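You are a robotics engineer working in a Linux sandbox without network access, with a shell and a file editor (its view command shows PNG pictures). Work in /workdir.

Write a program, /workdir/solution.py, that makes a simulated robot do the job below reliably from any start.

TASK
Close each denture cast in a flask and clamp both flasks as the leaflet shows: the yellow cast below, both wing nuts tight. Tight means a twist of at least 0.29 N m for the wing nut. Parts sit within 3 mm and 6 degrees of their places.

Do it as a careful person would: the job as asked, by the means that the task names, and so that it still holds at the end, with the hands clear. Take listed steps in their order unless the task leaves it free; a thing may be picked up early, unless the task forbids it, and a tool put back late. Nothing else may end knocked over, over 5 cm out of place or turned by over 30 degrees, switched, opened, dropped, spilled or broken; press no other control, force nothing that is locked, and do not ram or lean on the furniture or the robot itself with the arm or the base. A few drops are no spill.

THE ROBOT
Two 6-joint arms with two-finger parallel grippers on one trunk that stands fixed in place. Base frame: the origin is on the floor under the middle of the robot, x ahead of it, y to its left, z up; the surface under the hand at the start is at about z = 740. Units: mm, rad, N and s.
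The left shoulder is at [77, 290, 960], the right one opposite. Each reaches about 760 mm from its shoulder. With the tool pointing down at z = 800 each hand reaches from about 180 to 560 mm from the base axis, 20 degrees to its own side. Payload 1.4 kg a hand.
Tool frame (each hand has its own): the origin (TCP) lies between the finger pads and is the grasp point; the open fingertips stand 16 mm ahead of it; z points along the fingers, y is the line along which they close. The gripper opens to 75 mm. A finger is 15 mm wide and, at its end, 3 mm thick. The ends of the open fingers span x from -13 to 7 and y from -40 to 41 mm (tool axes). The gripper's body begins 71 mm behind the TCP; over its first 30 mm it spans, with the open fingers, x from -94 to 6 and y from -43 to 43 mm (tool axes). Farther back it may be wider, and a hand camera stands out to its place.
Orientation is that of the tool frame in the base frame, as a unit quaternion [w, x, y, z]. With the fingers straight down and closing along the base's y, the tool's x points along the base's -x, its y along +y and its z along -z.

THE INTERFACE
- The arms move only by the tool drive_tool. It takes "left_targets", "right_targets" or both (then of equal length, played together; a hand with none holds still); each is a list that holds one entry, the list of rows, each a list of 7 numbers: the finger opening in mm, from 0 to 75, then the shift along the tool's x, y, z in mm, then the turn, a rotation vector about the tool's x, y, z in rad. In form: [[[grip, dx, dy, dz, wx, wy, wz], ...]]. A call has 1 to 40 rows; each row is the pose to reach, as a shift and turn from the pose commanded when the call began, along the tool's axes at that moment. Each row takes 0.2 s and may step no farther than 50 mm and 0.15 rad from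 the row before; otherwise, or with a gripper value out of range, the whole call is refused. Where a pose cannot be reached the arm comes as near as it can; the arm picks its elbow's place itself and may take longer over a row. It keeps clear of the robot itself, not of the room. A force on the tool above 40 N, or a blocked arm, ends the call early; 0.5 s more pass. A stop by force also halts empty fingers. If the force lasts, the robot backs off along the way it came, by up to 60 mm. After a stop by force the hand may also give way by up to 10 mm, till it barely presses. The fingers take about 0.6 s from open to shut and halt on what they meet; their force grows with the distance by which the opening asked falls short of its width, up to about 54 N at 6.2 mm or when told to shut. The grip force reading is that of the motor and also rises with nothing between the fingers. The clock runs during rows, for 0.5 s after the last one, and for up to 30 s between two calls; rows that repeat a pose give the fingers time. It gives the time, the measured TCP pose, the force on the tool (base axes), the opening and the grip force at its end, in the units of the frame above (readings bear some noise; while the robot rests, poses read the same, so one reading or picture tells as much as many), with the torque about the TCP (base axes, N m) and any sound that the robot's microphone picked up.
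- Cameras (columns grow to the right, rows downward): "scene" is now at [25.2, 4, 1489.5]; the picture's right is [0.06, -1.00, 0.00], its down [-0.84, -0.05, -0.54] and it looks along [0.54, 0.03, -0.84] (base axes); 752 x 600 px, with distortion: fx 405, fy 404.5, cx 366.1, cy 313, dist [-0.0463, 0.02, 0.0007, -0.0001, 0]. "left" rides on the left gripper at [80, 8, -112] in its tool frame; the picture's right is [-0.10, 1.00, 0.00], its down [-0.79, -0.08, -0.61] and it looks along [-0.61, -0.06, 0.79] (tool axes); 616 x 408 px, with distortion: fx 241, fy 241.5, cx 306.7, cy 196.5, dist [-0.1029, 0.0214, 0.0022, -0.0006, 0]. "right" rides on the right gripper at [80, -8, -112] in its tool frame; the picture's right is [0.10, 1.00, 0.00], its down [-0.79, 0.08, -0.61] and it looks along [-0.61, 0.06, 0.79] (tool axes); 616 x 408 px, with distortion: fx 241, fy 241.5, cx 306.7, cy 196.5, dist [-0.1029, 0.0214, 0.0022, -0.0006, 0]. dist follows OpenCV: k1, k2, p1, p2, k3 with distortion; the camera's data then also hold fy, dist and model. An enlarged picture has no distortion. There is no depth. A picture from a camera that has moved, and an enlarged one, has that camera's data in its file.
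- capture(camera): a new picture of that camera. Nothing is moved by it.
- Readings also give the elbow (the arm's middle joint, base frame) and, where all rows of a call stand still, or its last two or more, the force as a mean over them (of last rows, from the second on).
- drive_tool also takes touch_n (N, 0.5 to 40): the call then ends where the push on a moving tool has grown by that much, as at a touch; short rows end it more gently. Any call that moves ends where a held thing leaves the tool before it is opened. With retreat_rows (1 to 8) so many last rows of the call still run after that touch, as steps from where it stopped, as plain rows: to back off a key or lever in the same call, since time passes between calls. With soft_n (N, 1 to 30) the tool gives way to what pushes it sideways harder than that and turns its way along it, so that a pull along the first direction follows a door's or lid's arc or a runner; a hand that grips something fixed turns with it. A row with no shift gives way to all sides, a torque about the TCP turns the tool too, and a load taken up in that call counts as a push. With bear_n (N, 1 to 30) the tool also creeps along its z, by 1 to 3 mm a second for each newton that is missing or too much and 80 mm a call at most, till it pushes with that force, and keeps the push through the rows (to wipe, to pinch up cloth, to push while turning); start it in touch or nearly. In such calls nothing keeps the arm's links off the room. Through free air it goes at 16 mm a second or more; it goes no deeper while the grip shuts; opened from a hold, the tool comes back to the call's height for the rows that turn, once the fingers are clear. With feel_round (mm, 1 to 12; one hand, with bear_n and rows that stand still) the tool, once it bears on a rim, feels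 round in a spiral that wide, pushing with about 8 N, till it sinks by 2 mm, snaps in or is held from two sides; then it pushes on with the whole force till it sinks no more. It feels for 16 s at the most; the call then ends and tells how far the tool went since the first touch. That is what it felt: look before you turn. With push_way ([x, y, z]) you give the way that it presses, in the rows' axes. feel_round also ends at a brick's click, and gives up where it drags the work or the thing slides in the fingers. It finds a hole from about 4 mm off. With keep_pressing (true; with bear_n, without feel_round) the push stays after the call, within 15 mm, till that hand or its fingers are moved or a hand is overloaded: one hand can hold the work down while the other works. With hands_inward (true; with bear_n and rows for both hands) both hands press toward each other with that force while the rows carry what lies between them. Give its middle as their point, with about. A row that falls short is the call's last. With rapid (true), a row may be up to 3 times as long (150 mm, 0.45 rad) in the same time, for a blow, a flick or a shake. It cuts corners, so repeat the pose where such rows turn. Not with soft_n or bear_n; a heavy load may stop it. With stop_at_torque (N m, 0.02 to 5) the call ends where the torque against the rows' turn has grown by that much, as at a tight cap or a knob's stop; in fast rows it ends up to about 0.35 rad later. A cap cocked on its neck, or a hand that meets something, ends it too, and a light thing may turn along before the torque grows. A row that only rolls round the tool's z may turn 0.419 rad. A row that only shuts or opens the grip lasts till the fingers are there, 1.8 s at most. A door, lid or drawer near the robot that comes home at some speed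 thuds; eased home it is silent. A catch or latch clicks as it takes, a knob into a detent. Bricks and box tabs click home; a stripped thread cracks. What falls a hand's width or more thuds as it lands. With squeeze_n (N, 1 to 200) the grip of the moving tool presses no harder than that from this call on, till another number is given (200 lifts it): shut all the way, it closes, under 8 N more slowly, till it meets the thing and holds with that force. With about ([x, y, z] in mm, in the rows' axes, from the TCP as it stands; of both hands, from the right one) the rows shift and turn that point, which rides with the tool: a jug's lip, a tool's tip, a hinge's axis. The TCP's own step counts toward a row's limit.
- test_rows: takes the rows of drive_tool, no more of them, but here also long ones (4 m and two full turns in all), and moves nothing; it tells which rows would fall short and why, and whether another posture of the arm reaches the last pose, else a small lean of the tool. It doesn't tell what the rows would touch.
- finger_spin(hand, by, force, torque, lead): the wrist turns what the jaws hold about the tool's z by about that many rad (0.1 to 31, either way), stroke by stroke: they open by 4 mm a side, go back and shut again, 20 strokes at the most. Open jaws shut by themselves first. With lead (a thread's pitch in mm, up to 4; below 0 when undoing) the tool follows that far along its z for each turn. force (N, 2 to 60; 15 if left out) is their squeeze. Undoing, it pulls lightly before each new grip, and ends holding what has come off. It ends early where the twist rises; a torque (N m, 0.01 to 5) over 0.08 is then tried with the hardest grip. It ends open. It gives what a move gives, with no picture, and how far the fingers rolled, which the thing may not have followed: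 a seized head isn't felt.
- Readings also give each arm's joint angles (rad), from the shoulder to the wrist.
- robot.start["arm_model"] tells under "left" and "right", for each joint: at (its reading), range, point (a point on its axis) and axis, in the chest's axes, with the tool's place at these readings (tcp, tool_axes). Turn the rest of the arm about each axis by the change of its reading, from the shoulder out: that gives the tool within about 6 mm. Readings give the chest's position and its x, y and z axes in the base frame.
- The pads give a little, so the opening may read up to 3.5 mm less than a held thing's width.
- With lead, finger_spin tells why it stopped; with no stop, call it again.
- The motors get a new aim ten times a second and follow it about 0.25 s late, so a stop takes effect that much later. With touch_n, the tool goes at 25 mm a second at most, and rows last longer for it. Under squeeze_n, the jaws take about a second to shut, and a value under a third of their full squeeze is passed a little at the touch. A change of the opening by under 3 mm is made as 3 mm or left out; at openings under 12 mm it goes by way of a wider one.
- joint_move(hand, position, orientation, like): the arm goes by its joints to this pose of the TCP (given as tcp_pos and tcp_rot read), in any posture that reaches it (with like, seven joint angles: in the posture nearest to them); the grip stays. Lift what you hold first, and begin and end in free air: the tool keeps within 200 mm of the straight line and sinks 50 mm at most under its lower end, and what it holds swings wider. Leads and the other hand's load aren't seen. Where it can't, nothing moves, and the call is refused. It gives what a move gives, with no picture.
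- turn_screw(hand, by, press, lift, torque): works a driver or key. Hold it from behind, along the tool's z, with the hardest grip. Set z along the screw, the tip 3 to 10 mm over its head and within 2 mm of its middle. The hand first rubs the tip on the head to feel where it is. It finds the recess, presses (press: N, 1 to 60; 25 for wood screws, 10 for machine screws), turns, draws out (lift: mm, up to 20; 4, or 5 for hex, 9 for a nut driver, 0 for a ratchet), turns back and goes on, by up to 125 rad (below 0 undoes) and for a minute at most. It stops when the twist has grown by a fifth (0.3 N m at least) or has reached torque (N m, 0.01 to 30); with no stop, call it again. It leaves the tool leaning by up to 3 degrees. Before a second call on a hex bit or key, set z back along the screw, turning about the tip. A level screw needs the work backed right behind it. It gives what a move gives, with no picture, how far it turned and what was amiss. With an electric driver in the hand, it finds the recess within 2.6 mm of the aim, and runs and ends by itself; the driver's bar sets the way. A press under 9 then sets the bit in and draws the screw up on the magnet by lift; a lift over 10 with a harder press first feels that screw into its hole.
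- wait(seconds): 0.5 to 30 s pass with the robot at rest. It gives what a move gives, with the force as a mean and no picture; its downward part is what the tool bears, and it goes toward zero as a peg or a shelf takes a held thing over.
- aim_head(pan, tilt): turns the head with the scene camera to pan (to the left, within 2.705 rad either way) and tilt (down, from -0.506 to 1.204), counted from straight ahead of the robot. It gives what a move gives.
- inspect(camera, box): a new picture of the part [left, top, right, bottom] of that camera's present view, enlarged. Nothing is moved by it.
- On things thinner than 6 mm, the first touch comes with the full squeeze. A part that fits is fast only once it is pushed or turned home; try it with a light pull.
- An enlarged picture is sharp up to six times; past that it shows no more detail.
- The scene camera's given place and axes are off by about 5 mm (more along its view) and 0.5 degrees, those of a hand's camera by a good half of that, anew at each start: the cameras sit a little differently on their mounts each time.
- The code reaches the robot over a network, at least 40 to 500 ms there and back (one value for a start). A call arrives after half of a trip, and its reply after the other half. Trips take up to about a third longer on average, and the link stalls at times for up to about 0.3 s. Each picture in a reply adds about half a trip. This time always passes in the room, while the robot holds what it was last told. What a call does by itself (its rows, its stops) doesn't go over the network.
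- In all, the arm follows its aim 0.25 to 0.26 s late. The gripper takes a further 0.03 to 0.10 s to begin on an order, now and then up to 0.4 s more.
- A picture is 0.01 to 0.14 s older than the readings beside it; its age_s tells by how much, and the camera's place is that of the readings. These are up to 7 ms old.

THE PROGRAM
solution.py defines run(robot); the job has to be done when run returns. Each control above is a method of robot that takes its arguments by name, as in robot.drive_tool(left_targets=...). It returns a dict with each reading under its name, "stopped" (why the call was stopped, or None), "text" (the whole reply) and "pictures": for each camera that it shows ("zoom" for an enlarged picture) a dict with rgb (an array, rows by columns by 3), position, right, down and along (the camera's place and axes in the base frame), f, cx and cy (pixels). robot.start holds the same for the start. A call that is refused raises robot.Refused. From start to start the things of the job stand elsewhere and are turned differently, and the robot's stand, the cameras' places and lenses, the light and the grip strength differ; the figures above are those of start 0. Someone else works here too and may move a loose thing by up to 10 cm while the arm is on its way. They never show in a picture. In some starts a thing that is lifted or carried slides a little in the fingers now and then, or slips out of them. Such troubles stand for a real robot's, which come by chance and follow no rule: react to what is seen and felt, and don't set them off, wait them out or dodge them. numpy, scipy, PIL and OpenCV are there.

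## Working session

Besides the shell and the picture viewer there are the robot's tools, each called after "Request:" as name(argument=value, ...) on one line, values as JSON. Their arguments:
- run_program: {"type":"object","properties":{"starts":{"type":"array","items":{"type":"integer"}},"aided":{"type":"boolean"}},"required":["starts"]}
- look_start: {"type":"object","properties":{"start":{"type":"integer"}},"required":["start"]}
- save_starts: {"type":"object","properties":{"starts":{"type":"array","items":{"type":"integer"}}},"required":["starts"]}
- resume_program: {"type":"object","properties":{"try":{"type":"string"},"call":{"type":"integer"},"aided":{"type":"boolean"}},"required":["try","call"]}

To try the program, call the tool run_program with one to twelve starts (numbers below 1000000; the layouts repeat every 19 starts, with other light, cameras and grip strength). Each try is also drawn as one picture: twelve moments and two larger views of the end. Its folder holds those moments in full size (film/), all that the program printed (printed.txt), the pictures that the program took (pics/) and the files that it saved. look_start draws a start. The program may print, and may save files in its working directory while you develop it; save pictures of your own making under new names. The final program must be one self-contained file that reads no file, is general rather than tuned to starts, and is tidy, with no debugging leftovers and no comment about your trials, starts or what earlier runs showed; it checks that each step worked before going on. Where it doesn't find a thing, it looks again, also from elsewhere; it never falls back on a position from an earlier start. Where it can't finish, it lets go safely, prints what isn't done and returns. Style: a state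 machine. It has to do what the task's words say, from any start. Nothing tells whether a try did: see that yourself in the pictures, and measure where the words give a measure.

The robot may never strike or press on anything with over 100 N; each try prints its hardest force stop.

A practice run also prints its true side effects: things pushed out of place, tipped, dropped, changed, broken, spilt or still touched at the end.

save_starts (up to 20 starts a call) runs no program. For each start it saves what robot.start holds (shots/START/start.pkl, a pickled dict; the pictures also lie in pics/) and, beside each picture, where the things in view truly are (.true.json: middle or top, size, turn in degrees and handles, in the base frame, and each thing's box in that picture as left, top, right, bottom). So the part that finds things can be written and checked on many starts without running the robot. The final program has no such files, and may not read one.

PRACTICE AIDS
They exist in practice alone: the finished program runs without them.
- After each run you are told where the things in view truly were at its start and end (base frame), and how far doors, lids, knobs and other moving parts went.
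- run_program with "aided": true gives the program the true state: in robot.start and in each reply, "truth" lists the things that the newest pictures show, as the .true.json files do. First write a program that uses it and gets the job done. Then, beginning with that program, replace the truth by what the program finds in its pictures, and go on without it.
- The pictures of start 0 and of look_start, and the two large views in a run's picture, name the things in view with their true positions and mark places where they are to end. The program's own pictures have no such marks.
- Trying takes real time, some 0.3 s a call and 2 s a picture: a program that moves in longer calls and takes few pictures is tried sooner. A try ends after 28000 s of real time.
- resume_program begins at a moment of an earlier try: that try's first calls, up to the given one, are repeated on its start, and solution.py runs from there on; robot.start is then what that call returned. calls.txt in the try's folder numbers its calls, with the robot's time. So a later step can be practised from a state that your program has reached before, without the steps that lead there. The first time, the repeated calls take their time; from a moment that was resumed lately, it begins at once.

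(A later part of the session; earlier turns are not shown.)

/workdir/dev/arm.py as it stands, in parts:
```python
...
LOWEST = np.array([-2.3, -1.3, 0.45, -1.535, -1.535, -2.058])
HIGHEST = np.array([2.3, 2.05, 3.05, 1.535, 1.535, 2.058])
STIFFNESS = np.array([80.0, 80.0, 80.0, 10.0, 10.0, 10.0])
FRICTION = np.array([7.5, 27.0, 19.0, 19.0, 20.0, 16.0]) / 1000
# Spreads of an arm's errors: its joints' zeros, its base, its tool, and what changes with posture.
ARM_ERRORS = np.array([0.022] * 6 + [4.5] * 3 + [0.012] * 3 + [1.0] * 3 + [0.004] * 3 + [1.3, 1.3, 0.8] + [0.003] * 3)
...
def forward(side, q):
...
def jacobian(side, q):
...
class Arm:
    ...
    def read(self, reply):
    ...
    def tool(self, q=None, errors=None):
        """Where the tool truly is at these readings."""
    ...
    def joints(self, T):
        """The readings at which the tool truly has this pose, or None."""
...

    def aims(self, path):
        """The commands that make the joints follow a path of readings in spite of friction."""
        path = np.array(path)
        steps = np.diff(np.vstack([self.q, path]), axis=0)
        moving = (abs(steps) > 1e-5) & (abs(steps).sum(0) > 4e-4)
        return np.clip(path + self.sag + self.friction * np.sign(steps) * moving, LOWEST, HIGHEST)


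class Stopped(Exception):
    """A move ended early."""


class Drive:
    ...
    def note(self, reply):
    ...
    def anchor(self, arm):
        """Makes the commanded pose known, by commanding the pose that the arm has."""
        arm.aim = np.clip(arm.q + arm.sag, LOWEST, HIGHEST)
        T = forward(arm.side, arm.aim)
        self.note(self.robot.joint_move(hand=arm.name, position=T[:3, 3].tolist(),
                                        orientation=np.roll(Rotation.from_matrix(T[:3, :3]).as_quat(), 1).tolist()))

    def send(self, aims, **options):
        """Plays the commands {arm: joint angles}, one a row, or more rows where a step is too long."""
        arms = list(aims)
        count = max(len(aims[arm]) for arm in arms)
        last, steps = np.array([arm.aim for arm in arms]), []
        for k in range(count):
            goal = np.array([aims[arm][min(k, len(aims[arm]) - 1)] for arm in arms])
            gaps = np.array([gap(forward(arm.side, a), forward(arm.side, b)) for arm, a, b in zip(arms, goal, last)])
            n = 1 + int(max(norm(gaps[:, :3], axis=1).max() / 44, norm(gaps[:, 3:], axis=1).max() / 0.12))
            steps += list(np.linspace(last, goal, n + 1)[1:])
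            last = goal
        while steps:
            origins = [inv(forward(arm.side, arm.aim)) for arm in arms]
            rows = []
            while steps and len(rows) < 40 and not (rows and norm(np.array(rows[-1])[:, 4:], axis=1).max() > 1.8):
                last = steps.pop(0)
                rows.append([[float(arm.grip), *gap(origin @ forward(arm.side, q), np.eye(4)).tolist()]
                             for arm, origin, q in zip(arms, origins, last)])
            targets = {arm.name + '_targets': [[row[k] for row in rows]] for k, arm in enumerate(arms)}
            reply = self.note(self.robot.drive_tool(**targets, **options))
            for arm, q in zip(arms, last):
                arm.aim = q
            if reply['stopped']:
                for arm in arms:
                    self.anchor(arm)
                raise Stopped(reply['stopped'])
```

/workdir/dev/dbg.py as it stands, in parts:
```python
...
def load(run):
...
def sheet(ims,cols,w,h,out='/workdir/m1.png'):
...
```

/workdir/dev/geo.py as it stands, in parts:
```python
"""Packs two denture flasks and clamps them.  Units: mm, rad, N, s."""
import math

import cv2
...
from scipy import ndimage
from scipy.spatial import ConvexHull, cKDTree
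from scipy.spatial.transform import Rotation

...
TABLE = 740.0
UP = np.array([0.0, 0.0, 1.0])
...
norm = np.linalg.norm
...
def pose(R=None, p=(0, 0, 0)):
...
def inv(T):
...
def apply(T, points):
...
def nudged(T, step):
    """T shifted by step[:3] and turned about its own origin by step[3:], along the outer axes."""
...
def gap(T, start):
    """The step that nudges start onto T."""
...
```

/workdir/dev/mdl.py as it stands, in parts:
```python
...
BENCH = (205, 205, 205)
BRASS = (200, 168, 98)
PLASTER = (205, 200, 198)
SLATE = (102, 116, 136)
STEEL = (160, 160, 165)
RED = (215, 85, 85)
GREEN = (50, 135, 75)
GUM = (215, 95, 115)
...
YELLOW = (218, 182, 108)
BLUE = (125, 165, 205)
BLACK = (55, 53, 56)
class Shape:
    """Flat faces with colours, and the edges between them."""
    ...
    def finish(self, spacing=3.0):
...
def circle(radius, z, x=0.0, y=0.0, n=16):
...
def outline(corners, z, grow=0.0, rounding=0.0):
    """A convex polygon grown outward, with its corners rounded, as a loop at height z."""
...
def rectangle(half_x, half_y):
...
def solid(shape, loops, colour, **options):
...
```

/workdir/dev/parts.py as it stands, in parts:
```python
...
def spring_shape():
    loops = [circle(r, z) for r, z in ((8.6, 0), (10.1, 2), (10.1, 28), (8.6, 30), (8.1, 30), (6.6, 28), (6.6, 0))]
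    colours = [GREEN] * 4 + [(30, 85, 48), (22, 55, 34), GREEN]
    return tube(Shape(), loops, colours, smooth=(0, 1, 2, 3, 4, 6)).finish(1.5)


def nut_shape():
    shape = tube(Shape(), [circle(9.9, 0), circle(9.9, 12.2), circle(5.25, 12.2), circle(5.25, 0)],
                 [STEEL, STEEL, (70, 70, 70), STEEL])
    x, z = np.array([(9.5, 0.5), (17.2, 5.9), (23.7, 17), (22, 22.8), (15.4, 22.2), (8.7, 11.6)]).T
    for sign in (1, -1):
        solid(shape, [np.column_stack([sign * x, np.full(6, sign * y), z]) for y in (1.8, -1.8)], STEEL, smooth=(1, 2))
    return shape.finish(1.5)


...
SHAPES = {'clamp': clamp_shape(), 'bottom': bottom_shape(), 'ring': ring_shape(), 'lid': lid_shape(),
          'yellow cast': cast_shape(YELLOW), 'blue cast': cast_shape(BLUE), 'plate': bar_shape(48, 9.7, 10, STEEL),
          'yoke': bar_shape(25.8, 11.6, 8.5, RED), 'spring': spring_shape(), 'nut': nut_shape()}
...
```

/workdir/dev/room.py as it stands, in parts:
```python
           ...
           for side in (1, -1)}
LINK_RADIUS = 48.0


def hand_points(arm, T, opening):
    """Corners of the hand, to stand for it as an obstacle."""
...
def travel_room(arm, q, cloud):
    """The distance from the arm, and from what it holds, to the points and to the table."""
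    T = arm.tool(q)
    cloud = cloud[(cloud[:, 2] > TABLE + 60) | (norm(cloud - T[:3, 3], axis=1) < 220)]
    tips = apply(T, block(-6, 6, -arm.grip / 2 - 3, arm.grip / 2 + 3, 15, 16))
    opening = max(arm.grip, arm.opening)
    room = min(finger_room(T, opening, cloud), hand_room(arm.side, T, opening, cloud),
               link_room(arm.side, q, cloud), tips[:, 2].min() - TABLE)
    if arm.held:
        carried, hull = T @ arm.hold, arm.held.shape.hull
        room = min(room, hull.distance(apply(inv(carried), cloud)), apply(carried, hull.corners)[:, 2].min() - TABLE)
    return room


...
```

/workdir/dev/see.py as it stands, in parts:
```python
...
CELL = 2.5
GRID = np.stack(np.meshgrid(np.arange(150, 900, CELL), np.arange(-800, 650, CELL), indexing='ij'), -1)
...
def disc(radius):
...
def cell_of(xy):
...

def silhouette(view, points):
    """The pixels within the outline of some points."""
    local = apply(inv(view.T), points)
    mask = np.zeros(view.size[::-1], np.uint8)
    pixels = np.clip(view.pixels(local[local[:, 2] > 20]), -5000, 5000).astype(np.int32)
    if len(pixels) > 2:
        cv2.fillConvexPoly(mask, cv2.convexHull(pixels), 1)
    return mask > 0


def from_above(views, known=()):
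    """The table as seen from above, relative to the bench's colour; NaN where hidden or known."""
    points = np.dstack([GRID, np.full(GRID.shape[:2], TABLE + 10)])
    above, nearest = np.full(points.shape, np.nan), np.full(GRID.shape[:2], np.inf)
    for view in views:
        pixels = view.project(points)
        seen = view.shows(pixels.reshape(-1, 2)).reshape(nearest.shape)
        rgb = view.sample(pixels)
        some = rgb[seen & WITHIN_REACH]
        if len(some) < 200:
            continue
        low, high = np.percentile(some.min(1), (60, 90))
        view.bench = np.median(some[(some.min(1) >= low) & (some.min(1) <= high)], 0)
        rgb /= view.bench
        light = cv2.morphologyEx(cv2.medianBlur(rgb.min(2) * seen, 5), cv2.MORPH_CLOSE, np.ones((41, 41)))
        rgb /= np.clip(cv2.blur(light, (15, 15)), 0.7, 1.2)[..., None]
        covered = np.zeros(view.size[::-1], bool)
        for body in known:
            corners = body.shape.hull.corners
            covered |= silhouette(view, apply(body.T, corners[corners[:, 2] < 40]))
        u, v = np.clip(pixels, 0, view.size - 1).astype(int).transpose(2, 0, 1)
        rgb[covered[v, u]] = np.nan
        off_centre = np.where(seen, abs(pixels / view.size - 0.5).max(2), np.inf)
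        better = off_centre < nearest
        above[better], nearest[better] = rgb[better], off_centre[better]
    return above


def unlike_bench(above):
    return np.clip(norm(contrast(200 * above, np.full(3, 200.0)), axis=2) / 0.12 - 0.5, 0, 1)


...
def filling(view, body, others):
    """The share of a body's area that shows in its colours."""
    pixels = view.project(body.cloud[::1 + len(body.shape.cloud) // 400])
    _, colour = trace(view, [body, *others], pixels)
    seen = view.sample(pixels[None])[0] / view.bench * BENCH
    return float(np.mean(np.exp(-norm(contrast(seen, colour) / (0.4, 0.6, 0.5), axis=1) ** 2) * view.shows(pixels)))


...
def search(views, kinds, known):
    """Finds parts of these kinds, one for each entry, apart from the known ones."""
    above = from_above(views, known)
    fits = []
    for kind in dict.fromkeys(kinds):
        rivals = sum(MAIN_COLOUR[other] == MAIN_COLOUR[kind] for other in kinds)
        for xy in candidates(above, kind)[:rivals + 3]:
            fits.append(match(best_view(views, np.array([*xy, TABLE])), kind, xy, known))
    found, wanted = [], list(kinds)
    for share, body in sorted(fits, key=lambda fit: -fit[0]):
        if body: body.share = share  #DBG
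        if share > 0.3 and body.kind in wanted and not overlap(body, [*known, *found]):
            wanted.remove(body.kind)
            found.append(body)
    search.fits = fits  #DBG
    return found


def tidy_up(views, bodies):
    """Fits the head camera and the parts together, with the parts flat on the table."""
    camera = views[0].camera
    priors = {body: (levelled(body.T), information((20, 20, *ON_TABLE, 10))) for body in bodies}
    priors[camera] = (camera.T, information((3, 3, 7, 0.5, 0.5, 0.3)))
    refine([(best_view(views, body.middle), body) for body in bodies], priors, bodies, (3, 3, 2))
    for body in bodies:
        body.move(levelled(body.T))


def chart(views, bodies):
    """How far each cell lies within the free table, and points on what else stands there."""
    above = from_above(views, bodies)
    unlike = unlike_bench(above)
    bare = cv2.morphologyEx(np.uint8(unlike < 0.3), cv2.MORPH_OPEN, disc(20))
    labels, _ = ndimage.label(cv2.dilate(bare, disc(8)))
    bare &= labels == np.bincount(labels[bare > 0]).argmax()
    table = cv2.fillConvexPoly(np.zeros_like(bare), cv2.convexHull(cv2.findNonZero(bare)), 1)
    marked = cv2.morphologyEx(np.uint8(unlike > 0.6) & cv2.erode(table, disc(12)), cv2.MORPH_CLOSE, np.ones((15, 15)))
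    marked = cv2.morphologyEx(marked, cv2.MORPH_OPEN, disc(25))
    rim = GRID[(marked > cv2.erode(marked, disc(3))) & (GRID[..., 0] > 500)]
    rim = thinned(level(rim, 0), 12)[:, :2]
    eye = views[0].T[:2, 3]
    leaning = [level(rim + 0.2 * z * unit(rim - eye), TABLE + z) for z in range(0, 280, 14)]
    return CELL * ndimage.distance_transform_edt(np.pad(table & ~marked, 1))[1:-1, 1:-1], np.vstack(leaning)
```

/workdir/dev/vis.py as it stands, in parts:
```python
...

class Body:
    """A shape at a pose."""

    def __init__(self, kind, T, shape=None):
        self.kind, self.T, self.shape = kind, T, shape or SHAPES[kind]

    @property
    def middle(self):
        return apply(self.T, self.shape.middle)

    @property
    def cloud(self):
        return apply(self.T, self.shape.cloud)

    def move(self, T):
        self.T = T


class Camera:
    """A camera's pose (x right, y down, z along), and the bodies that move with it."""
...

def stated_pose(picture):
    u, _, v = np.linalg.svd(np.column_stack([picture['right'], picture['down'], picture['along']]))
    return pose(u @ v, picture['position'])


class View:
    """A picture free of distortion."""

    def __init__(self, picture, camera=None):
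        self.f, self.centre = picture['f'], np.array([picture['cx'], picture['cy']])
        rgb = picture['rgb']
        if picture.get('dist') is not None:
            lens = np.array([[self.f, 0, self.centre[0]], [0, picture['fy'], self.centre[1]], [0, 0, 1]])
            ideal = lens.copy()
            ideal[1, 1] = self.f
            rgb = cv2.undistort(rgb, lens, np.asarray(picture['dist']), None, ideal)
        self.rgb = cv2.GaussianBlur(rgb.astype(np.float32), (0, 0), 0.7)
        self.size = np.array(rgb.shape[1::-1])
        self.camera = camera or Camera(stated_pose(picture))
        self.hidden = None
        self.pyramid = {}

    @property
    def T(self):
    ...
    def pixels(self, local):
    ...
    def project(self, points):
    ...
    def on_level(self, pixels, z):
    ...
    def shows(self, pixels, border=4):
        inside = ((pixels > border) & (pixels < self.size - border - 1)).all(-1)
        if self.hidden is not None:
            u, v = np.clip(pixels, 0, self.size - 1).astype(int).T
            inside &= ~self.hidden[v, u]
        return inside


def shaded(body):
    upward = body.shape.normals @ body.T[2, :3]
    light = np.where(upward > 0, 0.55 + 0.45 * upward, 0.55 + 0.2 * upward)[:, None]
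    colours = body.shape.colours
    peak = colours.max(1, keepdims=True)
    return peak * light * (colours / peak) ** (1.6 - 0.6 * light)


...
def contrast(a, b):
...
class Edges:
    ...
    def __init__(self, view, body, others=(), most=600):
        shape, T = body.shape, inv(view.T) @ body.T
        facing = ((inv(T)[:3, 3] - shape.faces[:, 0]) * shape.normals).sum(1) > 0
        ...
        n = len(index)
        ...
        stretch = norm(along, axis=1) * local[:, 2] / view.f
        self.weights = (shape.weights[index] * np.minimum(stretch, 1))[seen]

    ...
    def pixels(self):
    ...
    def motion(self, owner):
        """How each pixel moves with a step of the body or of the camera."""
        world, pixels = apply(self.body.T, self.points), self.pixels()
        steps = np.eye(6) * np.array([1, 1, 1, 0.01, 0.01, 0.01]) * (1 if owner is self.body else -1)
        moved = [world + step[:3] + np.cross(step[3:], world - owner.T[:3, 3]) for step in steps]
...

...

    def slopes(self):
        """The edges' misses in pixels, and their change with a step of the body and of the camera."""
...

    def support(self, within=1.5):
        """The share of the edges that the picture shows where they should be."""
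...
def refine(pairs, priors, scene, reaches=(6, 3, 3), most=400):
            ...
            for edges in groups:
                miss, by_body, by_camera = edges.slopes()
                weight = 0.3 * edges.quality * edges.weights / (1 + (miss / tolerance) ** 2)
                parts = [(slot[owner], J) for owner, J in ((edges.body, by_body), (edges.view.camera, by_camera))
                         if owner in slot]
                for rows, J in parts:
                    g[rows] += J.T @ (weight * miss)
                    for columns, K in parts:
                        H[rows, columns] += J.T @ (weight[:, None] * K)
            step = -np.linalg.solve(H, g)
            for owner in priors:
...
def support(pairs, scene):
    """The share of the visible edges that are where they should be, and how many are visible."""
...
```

```bash
cd /workdir/dev; python3 - <<'E'
import re
s=open('mdl.py').read()
for k,v in dict(BRASS=(184,158,95),PLASTER=(198,192,187),SLATE=(96,107,122),STEEL=(155,156,160),RED=(195,84,82),GREEN=(80,138,95),GUM=(205,102,116),YELLOW=(205,180,112),BLUE=(122,150,180)).items():
    s=re.sub(r'\n%s = .*'%k,'\n%s = %s'%(k,v),s)
open('mdl.py','w').write(s)
s=open('parts.py').read()
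s=s.replace("[(30, 85, 48), (22, 55, 34), GREEN]","[(48, 88, 58), (36, 70, 44), GREEN]").replace("(70, 70, 70)","(90, 90, 90)")
open('parts.py','w').write(s)
s=open('vis.py').read()
s=s.replace("(1.6 - 0.6 * light)","(1.2 - 0.2 * light)")
s=s.replace("        self.weights = (shape.weights[index] * np.minimum(stretch, 1))[seen]","        boldness = np.clip(norm(expected, axis=1) / 0.4, 0.3, 1)\n        self.weights = (shape.weights[index] * np.minimum(stretch, 1) * boldness)[seen]")
open('vis.py','w').write(s)
s=open('see.py').read()
s=s.replace("""    return float(np.mean(np.exp(-norm(contrast(seen, colour) / (0.4, 0.6, 0.5), axis=1) ** 2) * view.shows(pixels)))""",
"""    hue = norm(contrast(colour, np.array(BENCH))[:, 1:], axis=1)[:, None]
    tolerance = (0.2, 0.1, 0.1) + 0.4 * hue + (0.3, 0, 0) * (colour.max(1, keepdims=True) < 140)
    return float(np.mean(np.exp(-norm(contrast(seen, colour) / tolerance, axis=1) ** 2) * view.shows(pixels)))""".replace("(0.3, 0, 0) * (colour.max(1, keepdims=True) < 140)","(colour.max(1, keepdims=True) < 140) * (0.3, 0, 0)"))
s=s.replace("""        covered = np.zeros(view.size[::-1], bool)
        for body in known:
            corners = body.shape.hull.corners
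            covered |= silhouette(view, apply(body.T, corners[corners[:, 2] < 40]))
        u, v = np.clip(pixels, 0, view.size - 1).astype(int).transpose(2, 0, 1)
        rgb[covered[v, u]] = np.nan
""","")
s=s.replace("""        above[better], nearest[better] = rgb[better], off_centre[better]
    return above""","""        above[better], nearest[better] = rgb[better], off_centre[better]
    covered = np.zeros(nearest.shape, np.uint8)
    for body in known:
        cloud = body.cloud[body.cloud[:, 2] < views[0].T[2, 3] - 60]
        covered[cell_of(views[0].on_level(views[0].project(cloud), TABLE + 10))] = 1
    above[cv2.dilate(covered, disc(9)) > 0] = np.nan
    return above""")
a=s.index("def silhouette");b=s.index("def from_above");s=s[:a]+s[b:]
a=s.index("    labels, _ = ndimage.label(cv2.dilate(bare");b=s.index("    rim = GRID[")
s=s[:a]+'''    for body in bodies:
        cv2.circle(bare, tuple(int(k) for k in cell_of(body.middle)[::-1]), int(0.5 * body.shape.radius / CELL), 1, -1)
    labels, _ = ndimage.label(cv2.dilate(bare, disc(30)))
    bare &= labels == np.bincount(labels[bare > 0]).argmax()
    table = cv2.fillConvexPoly(np.zeros_like(bare), cv2.convexHull(cv2.findNonZero(bare)), 1)
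    marked = cv2.morphologyEx(np.uint8(unlike > 0.6) & cv2.erode(table, disc(12)), cv2.MORPH_CLOSE, np.ones((15, 15)))
    marked = cv2.morphologyEx(marked, cv2.MORPH_OPEN, np.ones((13, 37)))
'''+s[b:]
open('see.py','w').write(s)
E
cat > both.sh <<'E'
(OMP_NUM_THREADS=1 python3 t13.py 0 10 > o1.txt &  OMP_NUM_THREADS=1 python3 t13.py 10 19 > o2.txt; wait); cat o1.txt o2.txt; python3 -c "
import cv2,numpy as np
cv2.imwrite('/workdir/m1.png',np.vstack([cv2.imread('/workdir/m%d.png'%i) for i in(1,2)]))"
E
bash both.sh | cut -c4-
```

```text
13.6 cla82/11 bot80/48 yel63/47 rin86/48 lid87/26 bot78/46 blu64/47 rin83/48 lid88/26 pla89/34 yok83/15 spr71/0 spr73/0 nut73/30 nut70/30 [] [-7.1 -2.1] [0.5 0.5]
12.7 cla72/4 bot77/47 yel67/51 rin83/47 lid85/22 bot66/36 blu64/51 rin82/47 lid78/22 pla88/30 yok90/8 spr77/0 spr73/13 nut71/27 nut71/27 [] [-2.8 -0.3] [1.4 0.6]
13.3 cla77/9 bot75/49 yel65/52 rin81/51 lid84/27 bot76/51 blu66/52 rin79/51 lid80/27 pla89/31 yok87/12 spr70/0 spr67/0 nut74/37 nut72/37 [] [0.4 2.6] [2.1 0.7]
13.6 cla74/15 bot75/38 yel63/47 rin73/39 lid86/30 bot75/39 blu64/47 rin78/39 lid78/30 pla89/16 yok84/10 spr60/6 spr61/6 nut71/29 nut73/29 [] [0.6 4.1] [1.4 0.7]
13.5 cla81/5 bot76/48 yel65/50 rin83/48 lid87/24 bot78/44 blu65/50 rin86/48 lid83/24 pla86/20 yok86/8 spr69/0 spr71/0 nut78/34 nut72/34 [] [4.1 1.8] [1.5 0.8]
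14.1 cla77/11 bot64/37 yel67/48 rin84/41 lid86/28 bot73/41 blu65/48 rin78/41 lid85/28 pla86/17 yok88/5 spr67/0 spr65/15 nut69/30 nut78/30 [] [8.2 8.8] [0.6 0.7]
14.1 cla76/8 bot75/40 yel66/52 rin70/41 lid89/30 bot75/41 blu66/52 rin74/41 lid88/30 pla87/15 yok80/15 spr65/27 spr62/6 nut72/29 nut68/29 [] [9.3 1.2] [0.6 0.5]
13.6 cla80/10 bot78/46 yel66/48 rin82/47 lid86/27 bot77/47 blu64/48 rin81/47 lid86/27 pla90/26 yok89/8 spr68/0 spr71/0 nut65/30 nut75/30 [] [-1.9  4.5] [0.4 0.5]
13.0 cla76/8 bot77/35 yel61/45 rin81/33 lid83/31 bot76/35 blu66/45 rin80/35 lid77/31 pla84/9 yok82/6 spr68/8 spr66/8 nut69/27 nut65/27 [] [1.7 5.4] [0.6 0.3]
13.2 cla74/18 bot79/43 yel70/47 rin79/43 lid90/31 bot79/36 blu66/47 rin83/43 lid83/31 pla62/29 yok91/9 spr72/10 spr68/10 nut74/30 nut67/30 [] [-1.3 -0.4] [1.9 0.8]
13.8 cla82/10 bot77/42 yel67/51 rin73/42 lid89/26 bot78/39 blu65/51 rin76/42 lid87/26 pla84/35 yok86/12 spr66/0 spr62/0 nut73/31 nut68/31 [] [-3.7 -1. ] [0.7 0.8]
12.9 cla80/3 bot76/41 yel67/47 rin82/41 lid83/25 bot75/41 blu67/47 rin82/41 lid77/25 pla80/27 yok91/5 spr69/0 spr69/0 nut71/26 nut77/26 [] [ 0.9 -7.6] [4.7 2.1]
13.0 cla72/5 bot71/33 yel60/43 rin81/32 lid78/32 bot68/33 blu57/43 rin70/33 lid68/32 pla67/7 yok80/10 spr65/7 spr57/7 nut71/22 nut67/22 [] [4.7 3.6] [0.7 0.4]
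13.9 cla80/10 bot75/47 yel67/53 rin84/47 lid86/30 bot75/39 blu67/53 rin76/47 lid81/30 pla85/33 yok84/12 spr68/0 spr65/0 nut59/30 nut73/30 [] [-5.6 -5. ] [1.2 0.9]
14.6 cla82/11 bot77/40 yel68/55 rin83/41 lid88/30 bot77/41 blu67/55 rin82/41 lid86/30 pla90/31 yok89/13 spr68/0 spr69/0 nut68/34 nut67/34 [] [ 6.6 -3.2] [1.2 0.6]
14.3 cla79/11 bot78/41 yel67/48 rin79/42 lid85/25 bot76/42 blu67/48 rin77/42 lid85/25 pla85/26 yok89/7 spr66/0 spr70/0 nut66/28 nut73/28 [] [2.3 3. ] [0.5 0.5]
13.4 cla65/12 bot72/41 yel62/45 rin68/41 lid85/31 bot74/37 blu64/45 rin78/41 lid74/31 pla87/27 yok85/8 spr67/6 spr70/6 nut71/34 nut65/34 [] [ 6.5 -0.6] [0.4 0.4]
13.6 cla78/15 bot73/49 yel68/49 rin86/49 lid82/25 bot77/44 blu63/49 rin79/49 lid84/25 pla50/19 yok91/5 spr70/6 spr64/6 nut75/26 nut78/26 [] [-6.3  0.2] [0.6 0.4]
13.8 cla77/14 bot73/40 yel69/52 rin74/40 lid88/28 bot76/35 blu67/52 rin82/40 lid83/28 pla91/34 yok88/7 spr63/6 spr64/6 nut65/37 nut65/37 [] [0.3 6.7] [1.9 1. ]
```

View /workdir/m1.png

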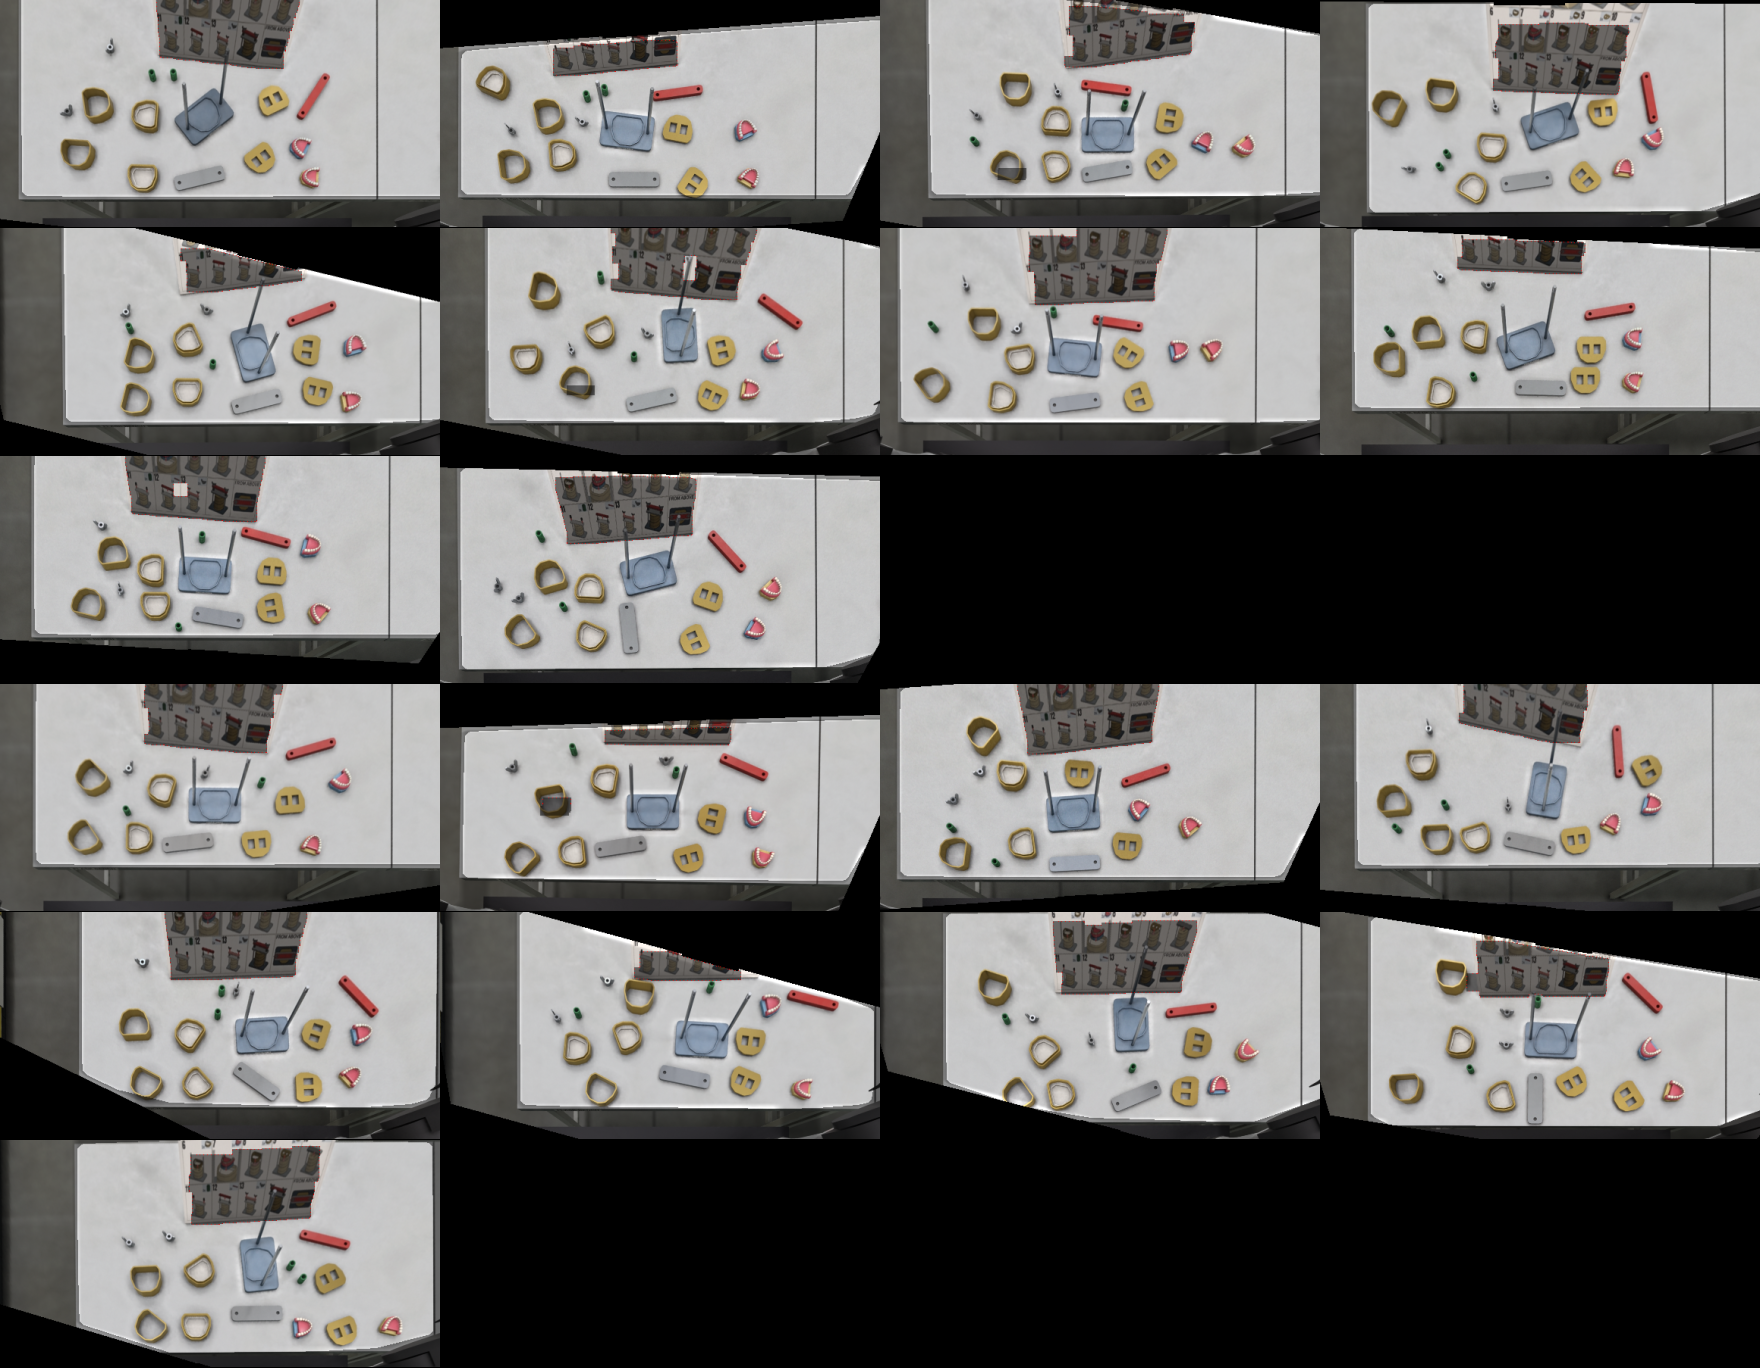

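```bash
cd /workdir/dev; python3 - <<'E'
s=open('see.py').read()
s=s.replace("above[cv2.dilate(covered, disc(9)) > 0] = np.nan","above[ndimage.binary_fill_holes(cv2.dilate(covered, disc(9)))] = np.nan")
s=s.replace("share > 0.3 and","share > 0.42 and")
open('see.py','w').write(s)
E
ls /workdir/runs/009_start1 | head -30; python3 - <<'E'
import cv2,numpy as np,glob
a=[cv2.imread(f'/workdir/shots/{s}/pics/000_{c}.png') for s,c in((3,'left'),(8,'right'),(12,'right'))]
cv2.imwrite('/workdir/m1.png',np.hstack(a))
E
```

```text
calls.txt
data.pkl
f0_left.png
f0_right.png
f75_left.png
f75_right.png
film
film.png
h_left_flask_bottom1_0.png
h_left_flask_bottom1_0_z.png
h_left_flask_bottom1_1.png
h_left_flask_bottom1_1_z.png
h_left_flask_bottom5_0.png
h_left_flask_bottom5_0_z.png
h_left_flask_bottom5_1.png
h_left_flask_bottom5_1_z.png
h_left_flask_clamp0_0.png
h_left_flask_clamp0_0_z.png
h_left_flask_clamp0_1.png
h_left_flask_clamp0_1_z.png
h_left_flask_ring3_0.png
h_left_flask_ring3_0_z.png
h_left_flask_ring3_1.png
h_left_flask_ring3_1_z.png
h_left_flask_ring7_0.png
h_left_flask_ring7_0_z.png
h_left_flask_ring7_1.png
h_left_flask_ring7_1_z.png
h_left_wing_nut14_0.png
h_left_wing_nut14_0_z.png
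```

View /workdir/m1.png

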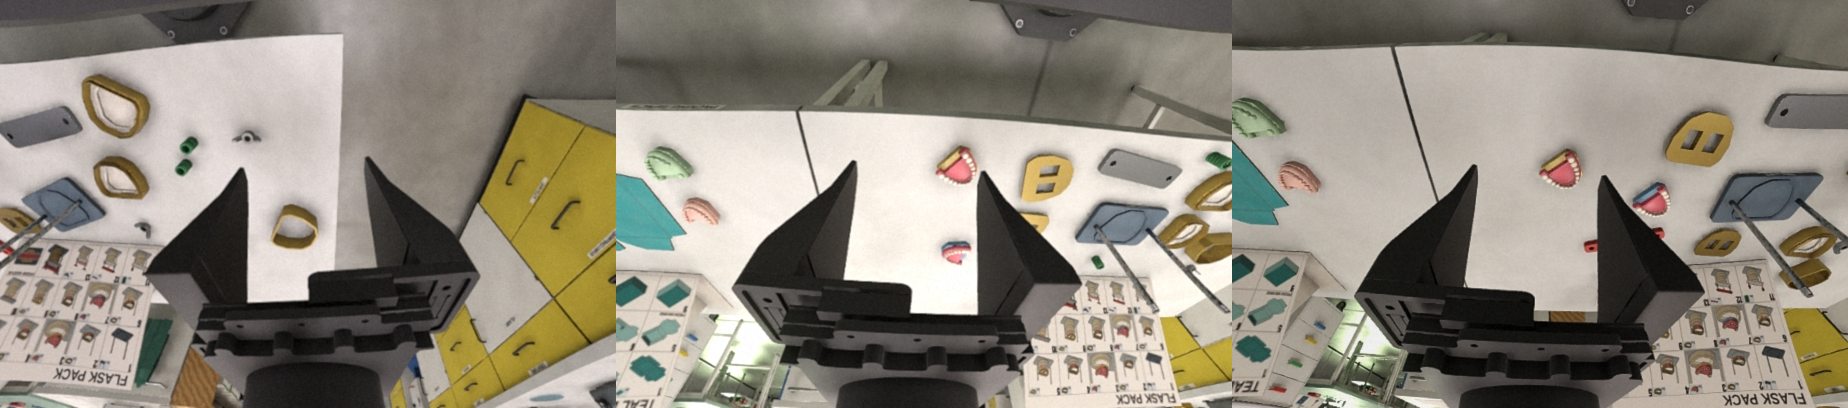

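```bash
cd /workdir/dev; cat > t16.py <<'E'
from see import *
from dbg import *
import glob
ims=[]
for s in (19,28):
    r=glob.glob(f'/workdir/runs/01[34]_start{s}')[0]
    out,truth,qs,st=pickle.load(open(r+'/log.pkl','rb'))
    v=View(out[0]);im=v.rgb[:,:,::-1].astype(np.uint8).copy()
    for z,c in((893,(0,0,255)),):
        P=[(x,y,z) for x in(160,) for y in range(-400,401,20)]+[(x,y,z) for y in(-400,400) for x in range(-100,161,20)]
        for side in(1,-1): P+=circle(30,z,60,300*side).tolist()
        for p in v.project(np.array(P,float)): cv2.circle(im,tuple(p.round().astype(int).tolist()),1,c,-1)
    ims.append(im[300:])
sheet(ims,1,1128,450)
E
python3 t16.py
```

```text
(no output)
```

View /workdir/m1.png

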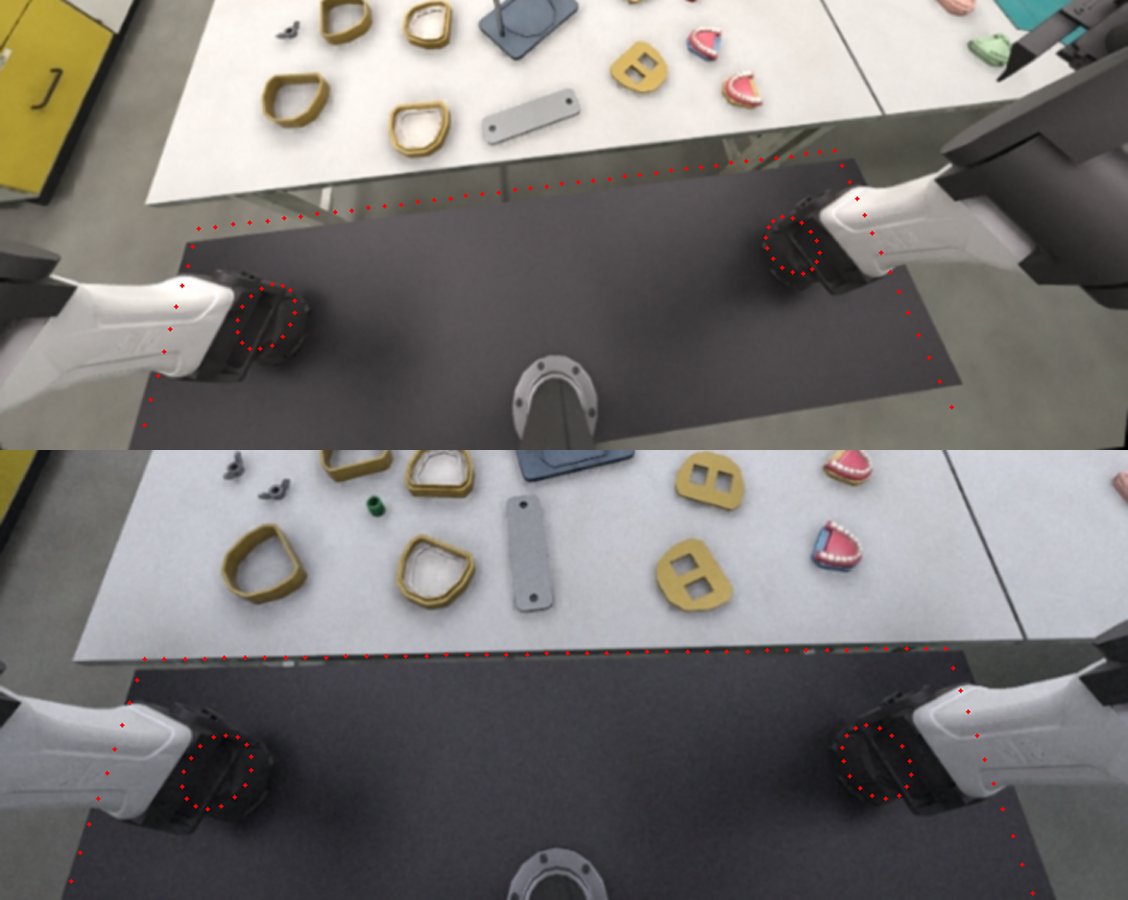

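```bash
cd /workdir/dev; python3 - <<'E'
s=open('vis.py').read()
a=s.index("class Body:");b=s.index("def stated_pose")
s=s[:a]+'''class Frame:
    """A pose, and the bodies that move with it."""

    def __init__(self, T, riders=()):
        self.T, self.riders = T, list(riders)

    def move(self, T):
        for rider in self.riders:
            rider.move(T @ inv(self.T) @ rider.T)
        self.T = T


class Body(Frame):
    """A shape at a pose."""

    def __init__(self, kind, T, shape=None):
        super().__init__(T)
        self.kind, self.shape = kind, shape or SHAPES[kind]

    @property
    def middle(self):
        return apply(self.T, self.shape.middle)

    @property
    def cloud(self):
        return apply(self.T, self.shape.cloud)


'''+s[b:]
s=s.replace("camera or Camera(stated_pose(picture))","camera or Frame(stated_pose(picture))")
s=s.replace('"""A picture free of distortion."""','"""A picture free of distortion, from a camera frame with x right, y down and z along."""')
s=s.replace("(1 if owner is self.body else -1)","(-1 if owner is self.view.camera else 1)")
a=s.index("    def slopes(self):");b=s.index("    def support(self")
s=s[:a]+'''    def slopes(self, owners):
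        """The edges' misses in pixels, and their change with a step of each owner that moves them."""
        view, world = self.view, apply(self.body.T, self.points)
        local = apply(inv(view.T), world)
        miss = ((view.pixels(local) - self.found) * self.across).sum(1)
        sideways = view.f * self.across / local[:, 2:]
        pull = np.column_stack([sideways, -(sideways * local[:, :2]).sum(1) / local[:, 2]]) @ view.T[:3, :3].T
        return miss, {owner: np.hstack([pull, np.cross(world - owner.T[:3, 3], pull)]) * (-1 if owner is view.camera else 1)
                      for owner in owners if owner in (self.body, view.camera) or self.body in owner.riders}

'''+s[b:]
s=s.replace("miss, by_body, by_camera = edges.slopes()","miss, slopes = edges.slopes(priors)")
s=s.replace('''                parts = [(slot[owner], J) for owner, J in ((edges.body, by_body), (edges.view.camera, by_camera))
                         if owner in slot]
                for rows, J in parts:
                    g[rows] += J.T @ (weight * miss)
                    for columns, K in parts:
                        H[rows, columns] += J.T @ (weight[:, None] * K)
''','''                for owner, J in slopes.items():
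                    g[slot[owner]] += J.T @ (weight * miss)
                    for other, K in slopes.items():
                        H[slot[owner], slot[other]] += J.T @ (weight[:, None] * K)
''')
s=s.replace('''        self.hidden = None
''','').replace('''        inside = ((pixels > border) & (pixels < self.size - border - 1)).all(-1)
        if self.hidden is not None:
            u, v = np.clip(pixels, 0, self.size - 1).astype(int).T
            inside &= ~self.hidden[v, u]
        return inside
''','''        return ((pixels > border) & (pixels < self.size - border - 1)).all(-1)
''')
s=s.replace("        self.pyramid = {}\n","        self.bench, self.pyramid = np.array(BENCH), {}\n")
open('vis.py','w').write(s)

s=open('arm.py').read()
s=s.replace("# Spreads of an arm's errors","""PRELOAD = np.array([5.0, 0.0, 0.0, 8.0, 8.0, 7.0]) / 1000
SCATTER = np.array([1.8, 3.5, 3.0, 3.0, 2.0, 2.0]) / 1000
WEIGHT = {'bottom': 0.0, 'ring': 0.0, 'lid': 0.0, 'yellow cast': 0.0, 'blue cast': 0.0, 'plate': 0.0, 'yoke': 0.0}
# Spreads of an arm's errors""")
a=s.index("    def aims(self, path):");b=s.index("class Stopped")
s=s[:a]+'''    def motion(self, point, q=None):
        """How a point that rides with the tool shifts, and how the tool turns, with each joint."""
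        q = self.q if q is None else q
        J = jacobian(self.side, q + self.errors[:6])
        J[:3] += np.cross(J[3:].T, point - self.tool(q)[:3, 3]).T
        return J

    def strain(self, force, point, q=None):
        """How far the commands must lead the joints for the tool to exert a force."""
        return self.motion(point, q)[:3].T @ force / 1000 / STIFFNESS

    def neutral(self, q):
        """The command that holds the arm and its load at these readings."""
        if not self.held:
            return q + self.sag
        middle = apply(self.tool(q) @ self.hold, self.held.shape.middle)
        return q + self.sag + self.strain(WEIGHT.get(self.held.kind, 0) * UP, middle, q)

    def aims(self, path):
        """The commands that make the joints follow a path of readings in spite of friction."""
        steps = np.diff(np.vstack([self.q, path]), axis=0)
        return np.array([self.neutral(q) for q in path]) + self.friction * np.sign(steps) * (abs(steps) > 1e-5)

    def adapt(self, start, path):
        """Learns sag and friction from where a free move has ended."""
        before = np.vstack([start, path])[-4:][0]
        way = np.sign(path[-1] - before) * (abs(path[-1] - before) > 0.002)
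        miss = np.clip(path[-1] - self.q, -0.015, 0.015)
        self.sag = np.clip(self.sag + 0.35 * miss * abs(way), -0.06, 0.06)
        self.friction = np.clip(self.friction + 0.2 * miss * way, 0.5 * FRICTION, 1.6 * FRICTION)


'''+s[b:]
s=s.replace("arm.aim = np.clip(arm.q + arm.sag, LOWEST, HIGHEST)","arm.aim = np.clip(arm.neutral(arm.q), LOWEST, HIGHEST)")
s=s.replace("goal = np.array([aims[arm][min(k, len(aims[arm]) - 1)] for arm in arms])","goal = np.clip([aims[arm][min(k, len(aims[arm]) - 1)] for arm in arms], LOWEST, HIGHEST)")
s+='''    def follow(self, paths, free=True):
        """Moves the arms along {arm: readings, one a row} and rests them there."""
        aims, starts = {}, {arm: arm.q for arm in paths}
        for arm, path in paths.items():
            moving = arm.aims(path)
            aims[arm] = np.vstack([moving, moving[-1], arm.neutral(path[-1]) + PRELOAD])
            still = abs(path - arm.q).max(0) < 4e-4
            aims[arm][:, still] = arm.aim[still]
        self.send(aims)
        for arm, path in paths.items():
            log(f'  f {arm.name[0]} n{len(path)}', (arm.q - path[-1]) * 1000, 'mm', gap(arm.tool(), arm.tool(path[-1]))[:3], arm.held and arm.held.kind, arm.force)  #DBG
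            if free:
                arm.adapt(starts[arm], path)

    def grip(self, arms, opening, squeeze=200):
        for arm in arms:
            arm.grip = opening
        self.send({arm: [arm.aim] for arm in arms}, squeeze_n=squeeze)

    def relax(self, arms):
        self.send({arm: [arm.neutral(arm.q)] for arm in arms})


def eased(length, stride):
    """Shares of a way, one a row, that start and end gently."""
    count = int(length / stride + 2 * min(math.sqrt(length / stride), 1.5)) + 1
    speed = np.minimum(np.minimum(np.arange(1, count + 1), np.arange(count, 0, -1)), 3.0)
    return np.cumsum(speed) / speed.sum()


def swing(arm, start, goal):
    """A path that is straight in the joints."""
    a, b = forward(arm.side, start), forward(arm.side, goal)
    step = gap(b, a)
    length = max(norm(step[:3]) / 40, norm(step[3:]) / 0.11, abs(goal - start).max() / 0.11)
    return start + np.outer(eased(length, 1), goal - start)


def straight(arm, T, stride=15.0):
    """A path that is straight for the tool, as far as the arm reaches."""
    start = arm.tool()
    step, path = gap(T, start), [arm.q]
    for share in eased(norm(step[:3]) + 200 * norm(step[3:]), stride):
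        q = arm.joints(nudged(start, share * step))
        path.append(path[-1] if q is None else np.clip(q, LOWEST, HIGHEST))
    return np.array(path[1:])


def correction(J, miss, weights):
    """The step of as few joints as pays that removes a miss; J tells what each joint does to it."""
    best, least = np.zeros(6), norm(weights @ miss) ** 2 - 1
    for choice in itertools.product((False, True), repeat=6):
        chosen = np.flatnonzero(choice)
        if len(chosen):
            A = weights @ J[:, chosen]
            step = np.linalg.solve(A.T @ A + 100 * np.eye(len(chosen)), A.T @ weights @ miss)
            cost = norm(weights @ miss - A @ step) ** 2 + norm(A * SCATTER[chosen]) ** 2
            if cost < least:
                best, least = np.zeros(6), cost
                best[chosen] = step
    return best


'''
s=s.replace("raise Stopped(reply['stopped'])\n\n\n    def follow","raise Stopped(reply['stopped'])\n\n    def follow")
s=s.replace("""            reply = self.note(self.robot.drive_tool(**targets, **options))""","""            reply = self.note(self.robot.drive_tool(**targets, **options))
            DBG['reply'] = reply  #DBG""")
open('arm.py','w').write(s)

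s=open('geo.py').read()
s=s.replace("import math\n","import itertools\nimport math\n")
s=s.replace("from scipy.spatial import ConvexHull, cKDTree\n","from scipy.sparse.csgraph import dijkstra\nfrom scipy.spatial import ConvexHull, cKDTree\n")
s+='''DBG = {'n': 0}  #DBG
np.set_printoptions(linewidth=200, suppress=True, precision=1, floatmode='fixed')  #DBG
def log(*a):  #DBG
    import time  #DBG
    t = DBG.setdefault('t0', time.time())  #DBG
    f = DBG.get('f') or DBG.setdefault('f', open('log.txt', 'w', buffering=1))  #DBG
    print(f"{time.time() - t:4.0f} c{DBG.get('calls', 0)}", *[round(x, 2) if isinstance(x, float) else x for x in a], file=f)  #DBG
def deg(g): return g * [1, 1, 1, 57.3, 57.3, 57.3]  #DBG
'''
open('geo.py','w').write(s)

s=open('room.py').read()
s=s.replace("LINK_RADIUS = 48.0\n","""LINK_RADIUS = 48.0
PALM = solid(Shape(), [outline(rectangle(52, 48), z) - (44, 0, 0) for z in (-100, -55)], BLACK).finish()
SHOULDER_PLATE = np.mgrid[110:153:14, -415:416:10, 870:895:12].reshape(3, -1).T.astype(float)
""")
s=s.replace("cloud = cloud[(cloud[:, 2] > TABLE + 60) | (norm(cloud - T[:3, 3], axis=1) < 220)]","cloud = cloud[(cloud[:, 2] > TABLE + 60) | (abs(cloud - T[:3, 3]).max(1) < (220 if T[2, 3] < TABLE + 170 else 0))]")
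open('room.py','w').write(s)
E
sed -i 's/Camera(/Frame(/' t13.py; tail -60 arm.py | head -12
```

```text
        for arm, path in paths.items():
            moving = arm.aims(path)
            aims[arm] = np.vstack([moving, moving[-1], arm.neutral(path[-1]) + PRELOAD])
            still = abs(path - arm.q).max(0) < 4e-4
            aims[arm][:, still] = arm.aim[still]
        self.send(aims)
        for arm, path in paths.items():
            log(f'  f {arm.name[0]} n{len(path)}', (arm.q - path[-1]) * 1000, 'mm', gap(arm.tool(), arm.tool(path[-1]))[:3], arm.held and arm.held.kind, arm.force)  #DBG
            if free:
                arm.adapt(starts[arm], path)

    def grip(self, arms, opening, squeeze=200):
```

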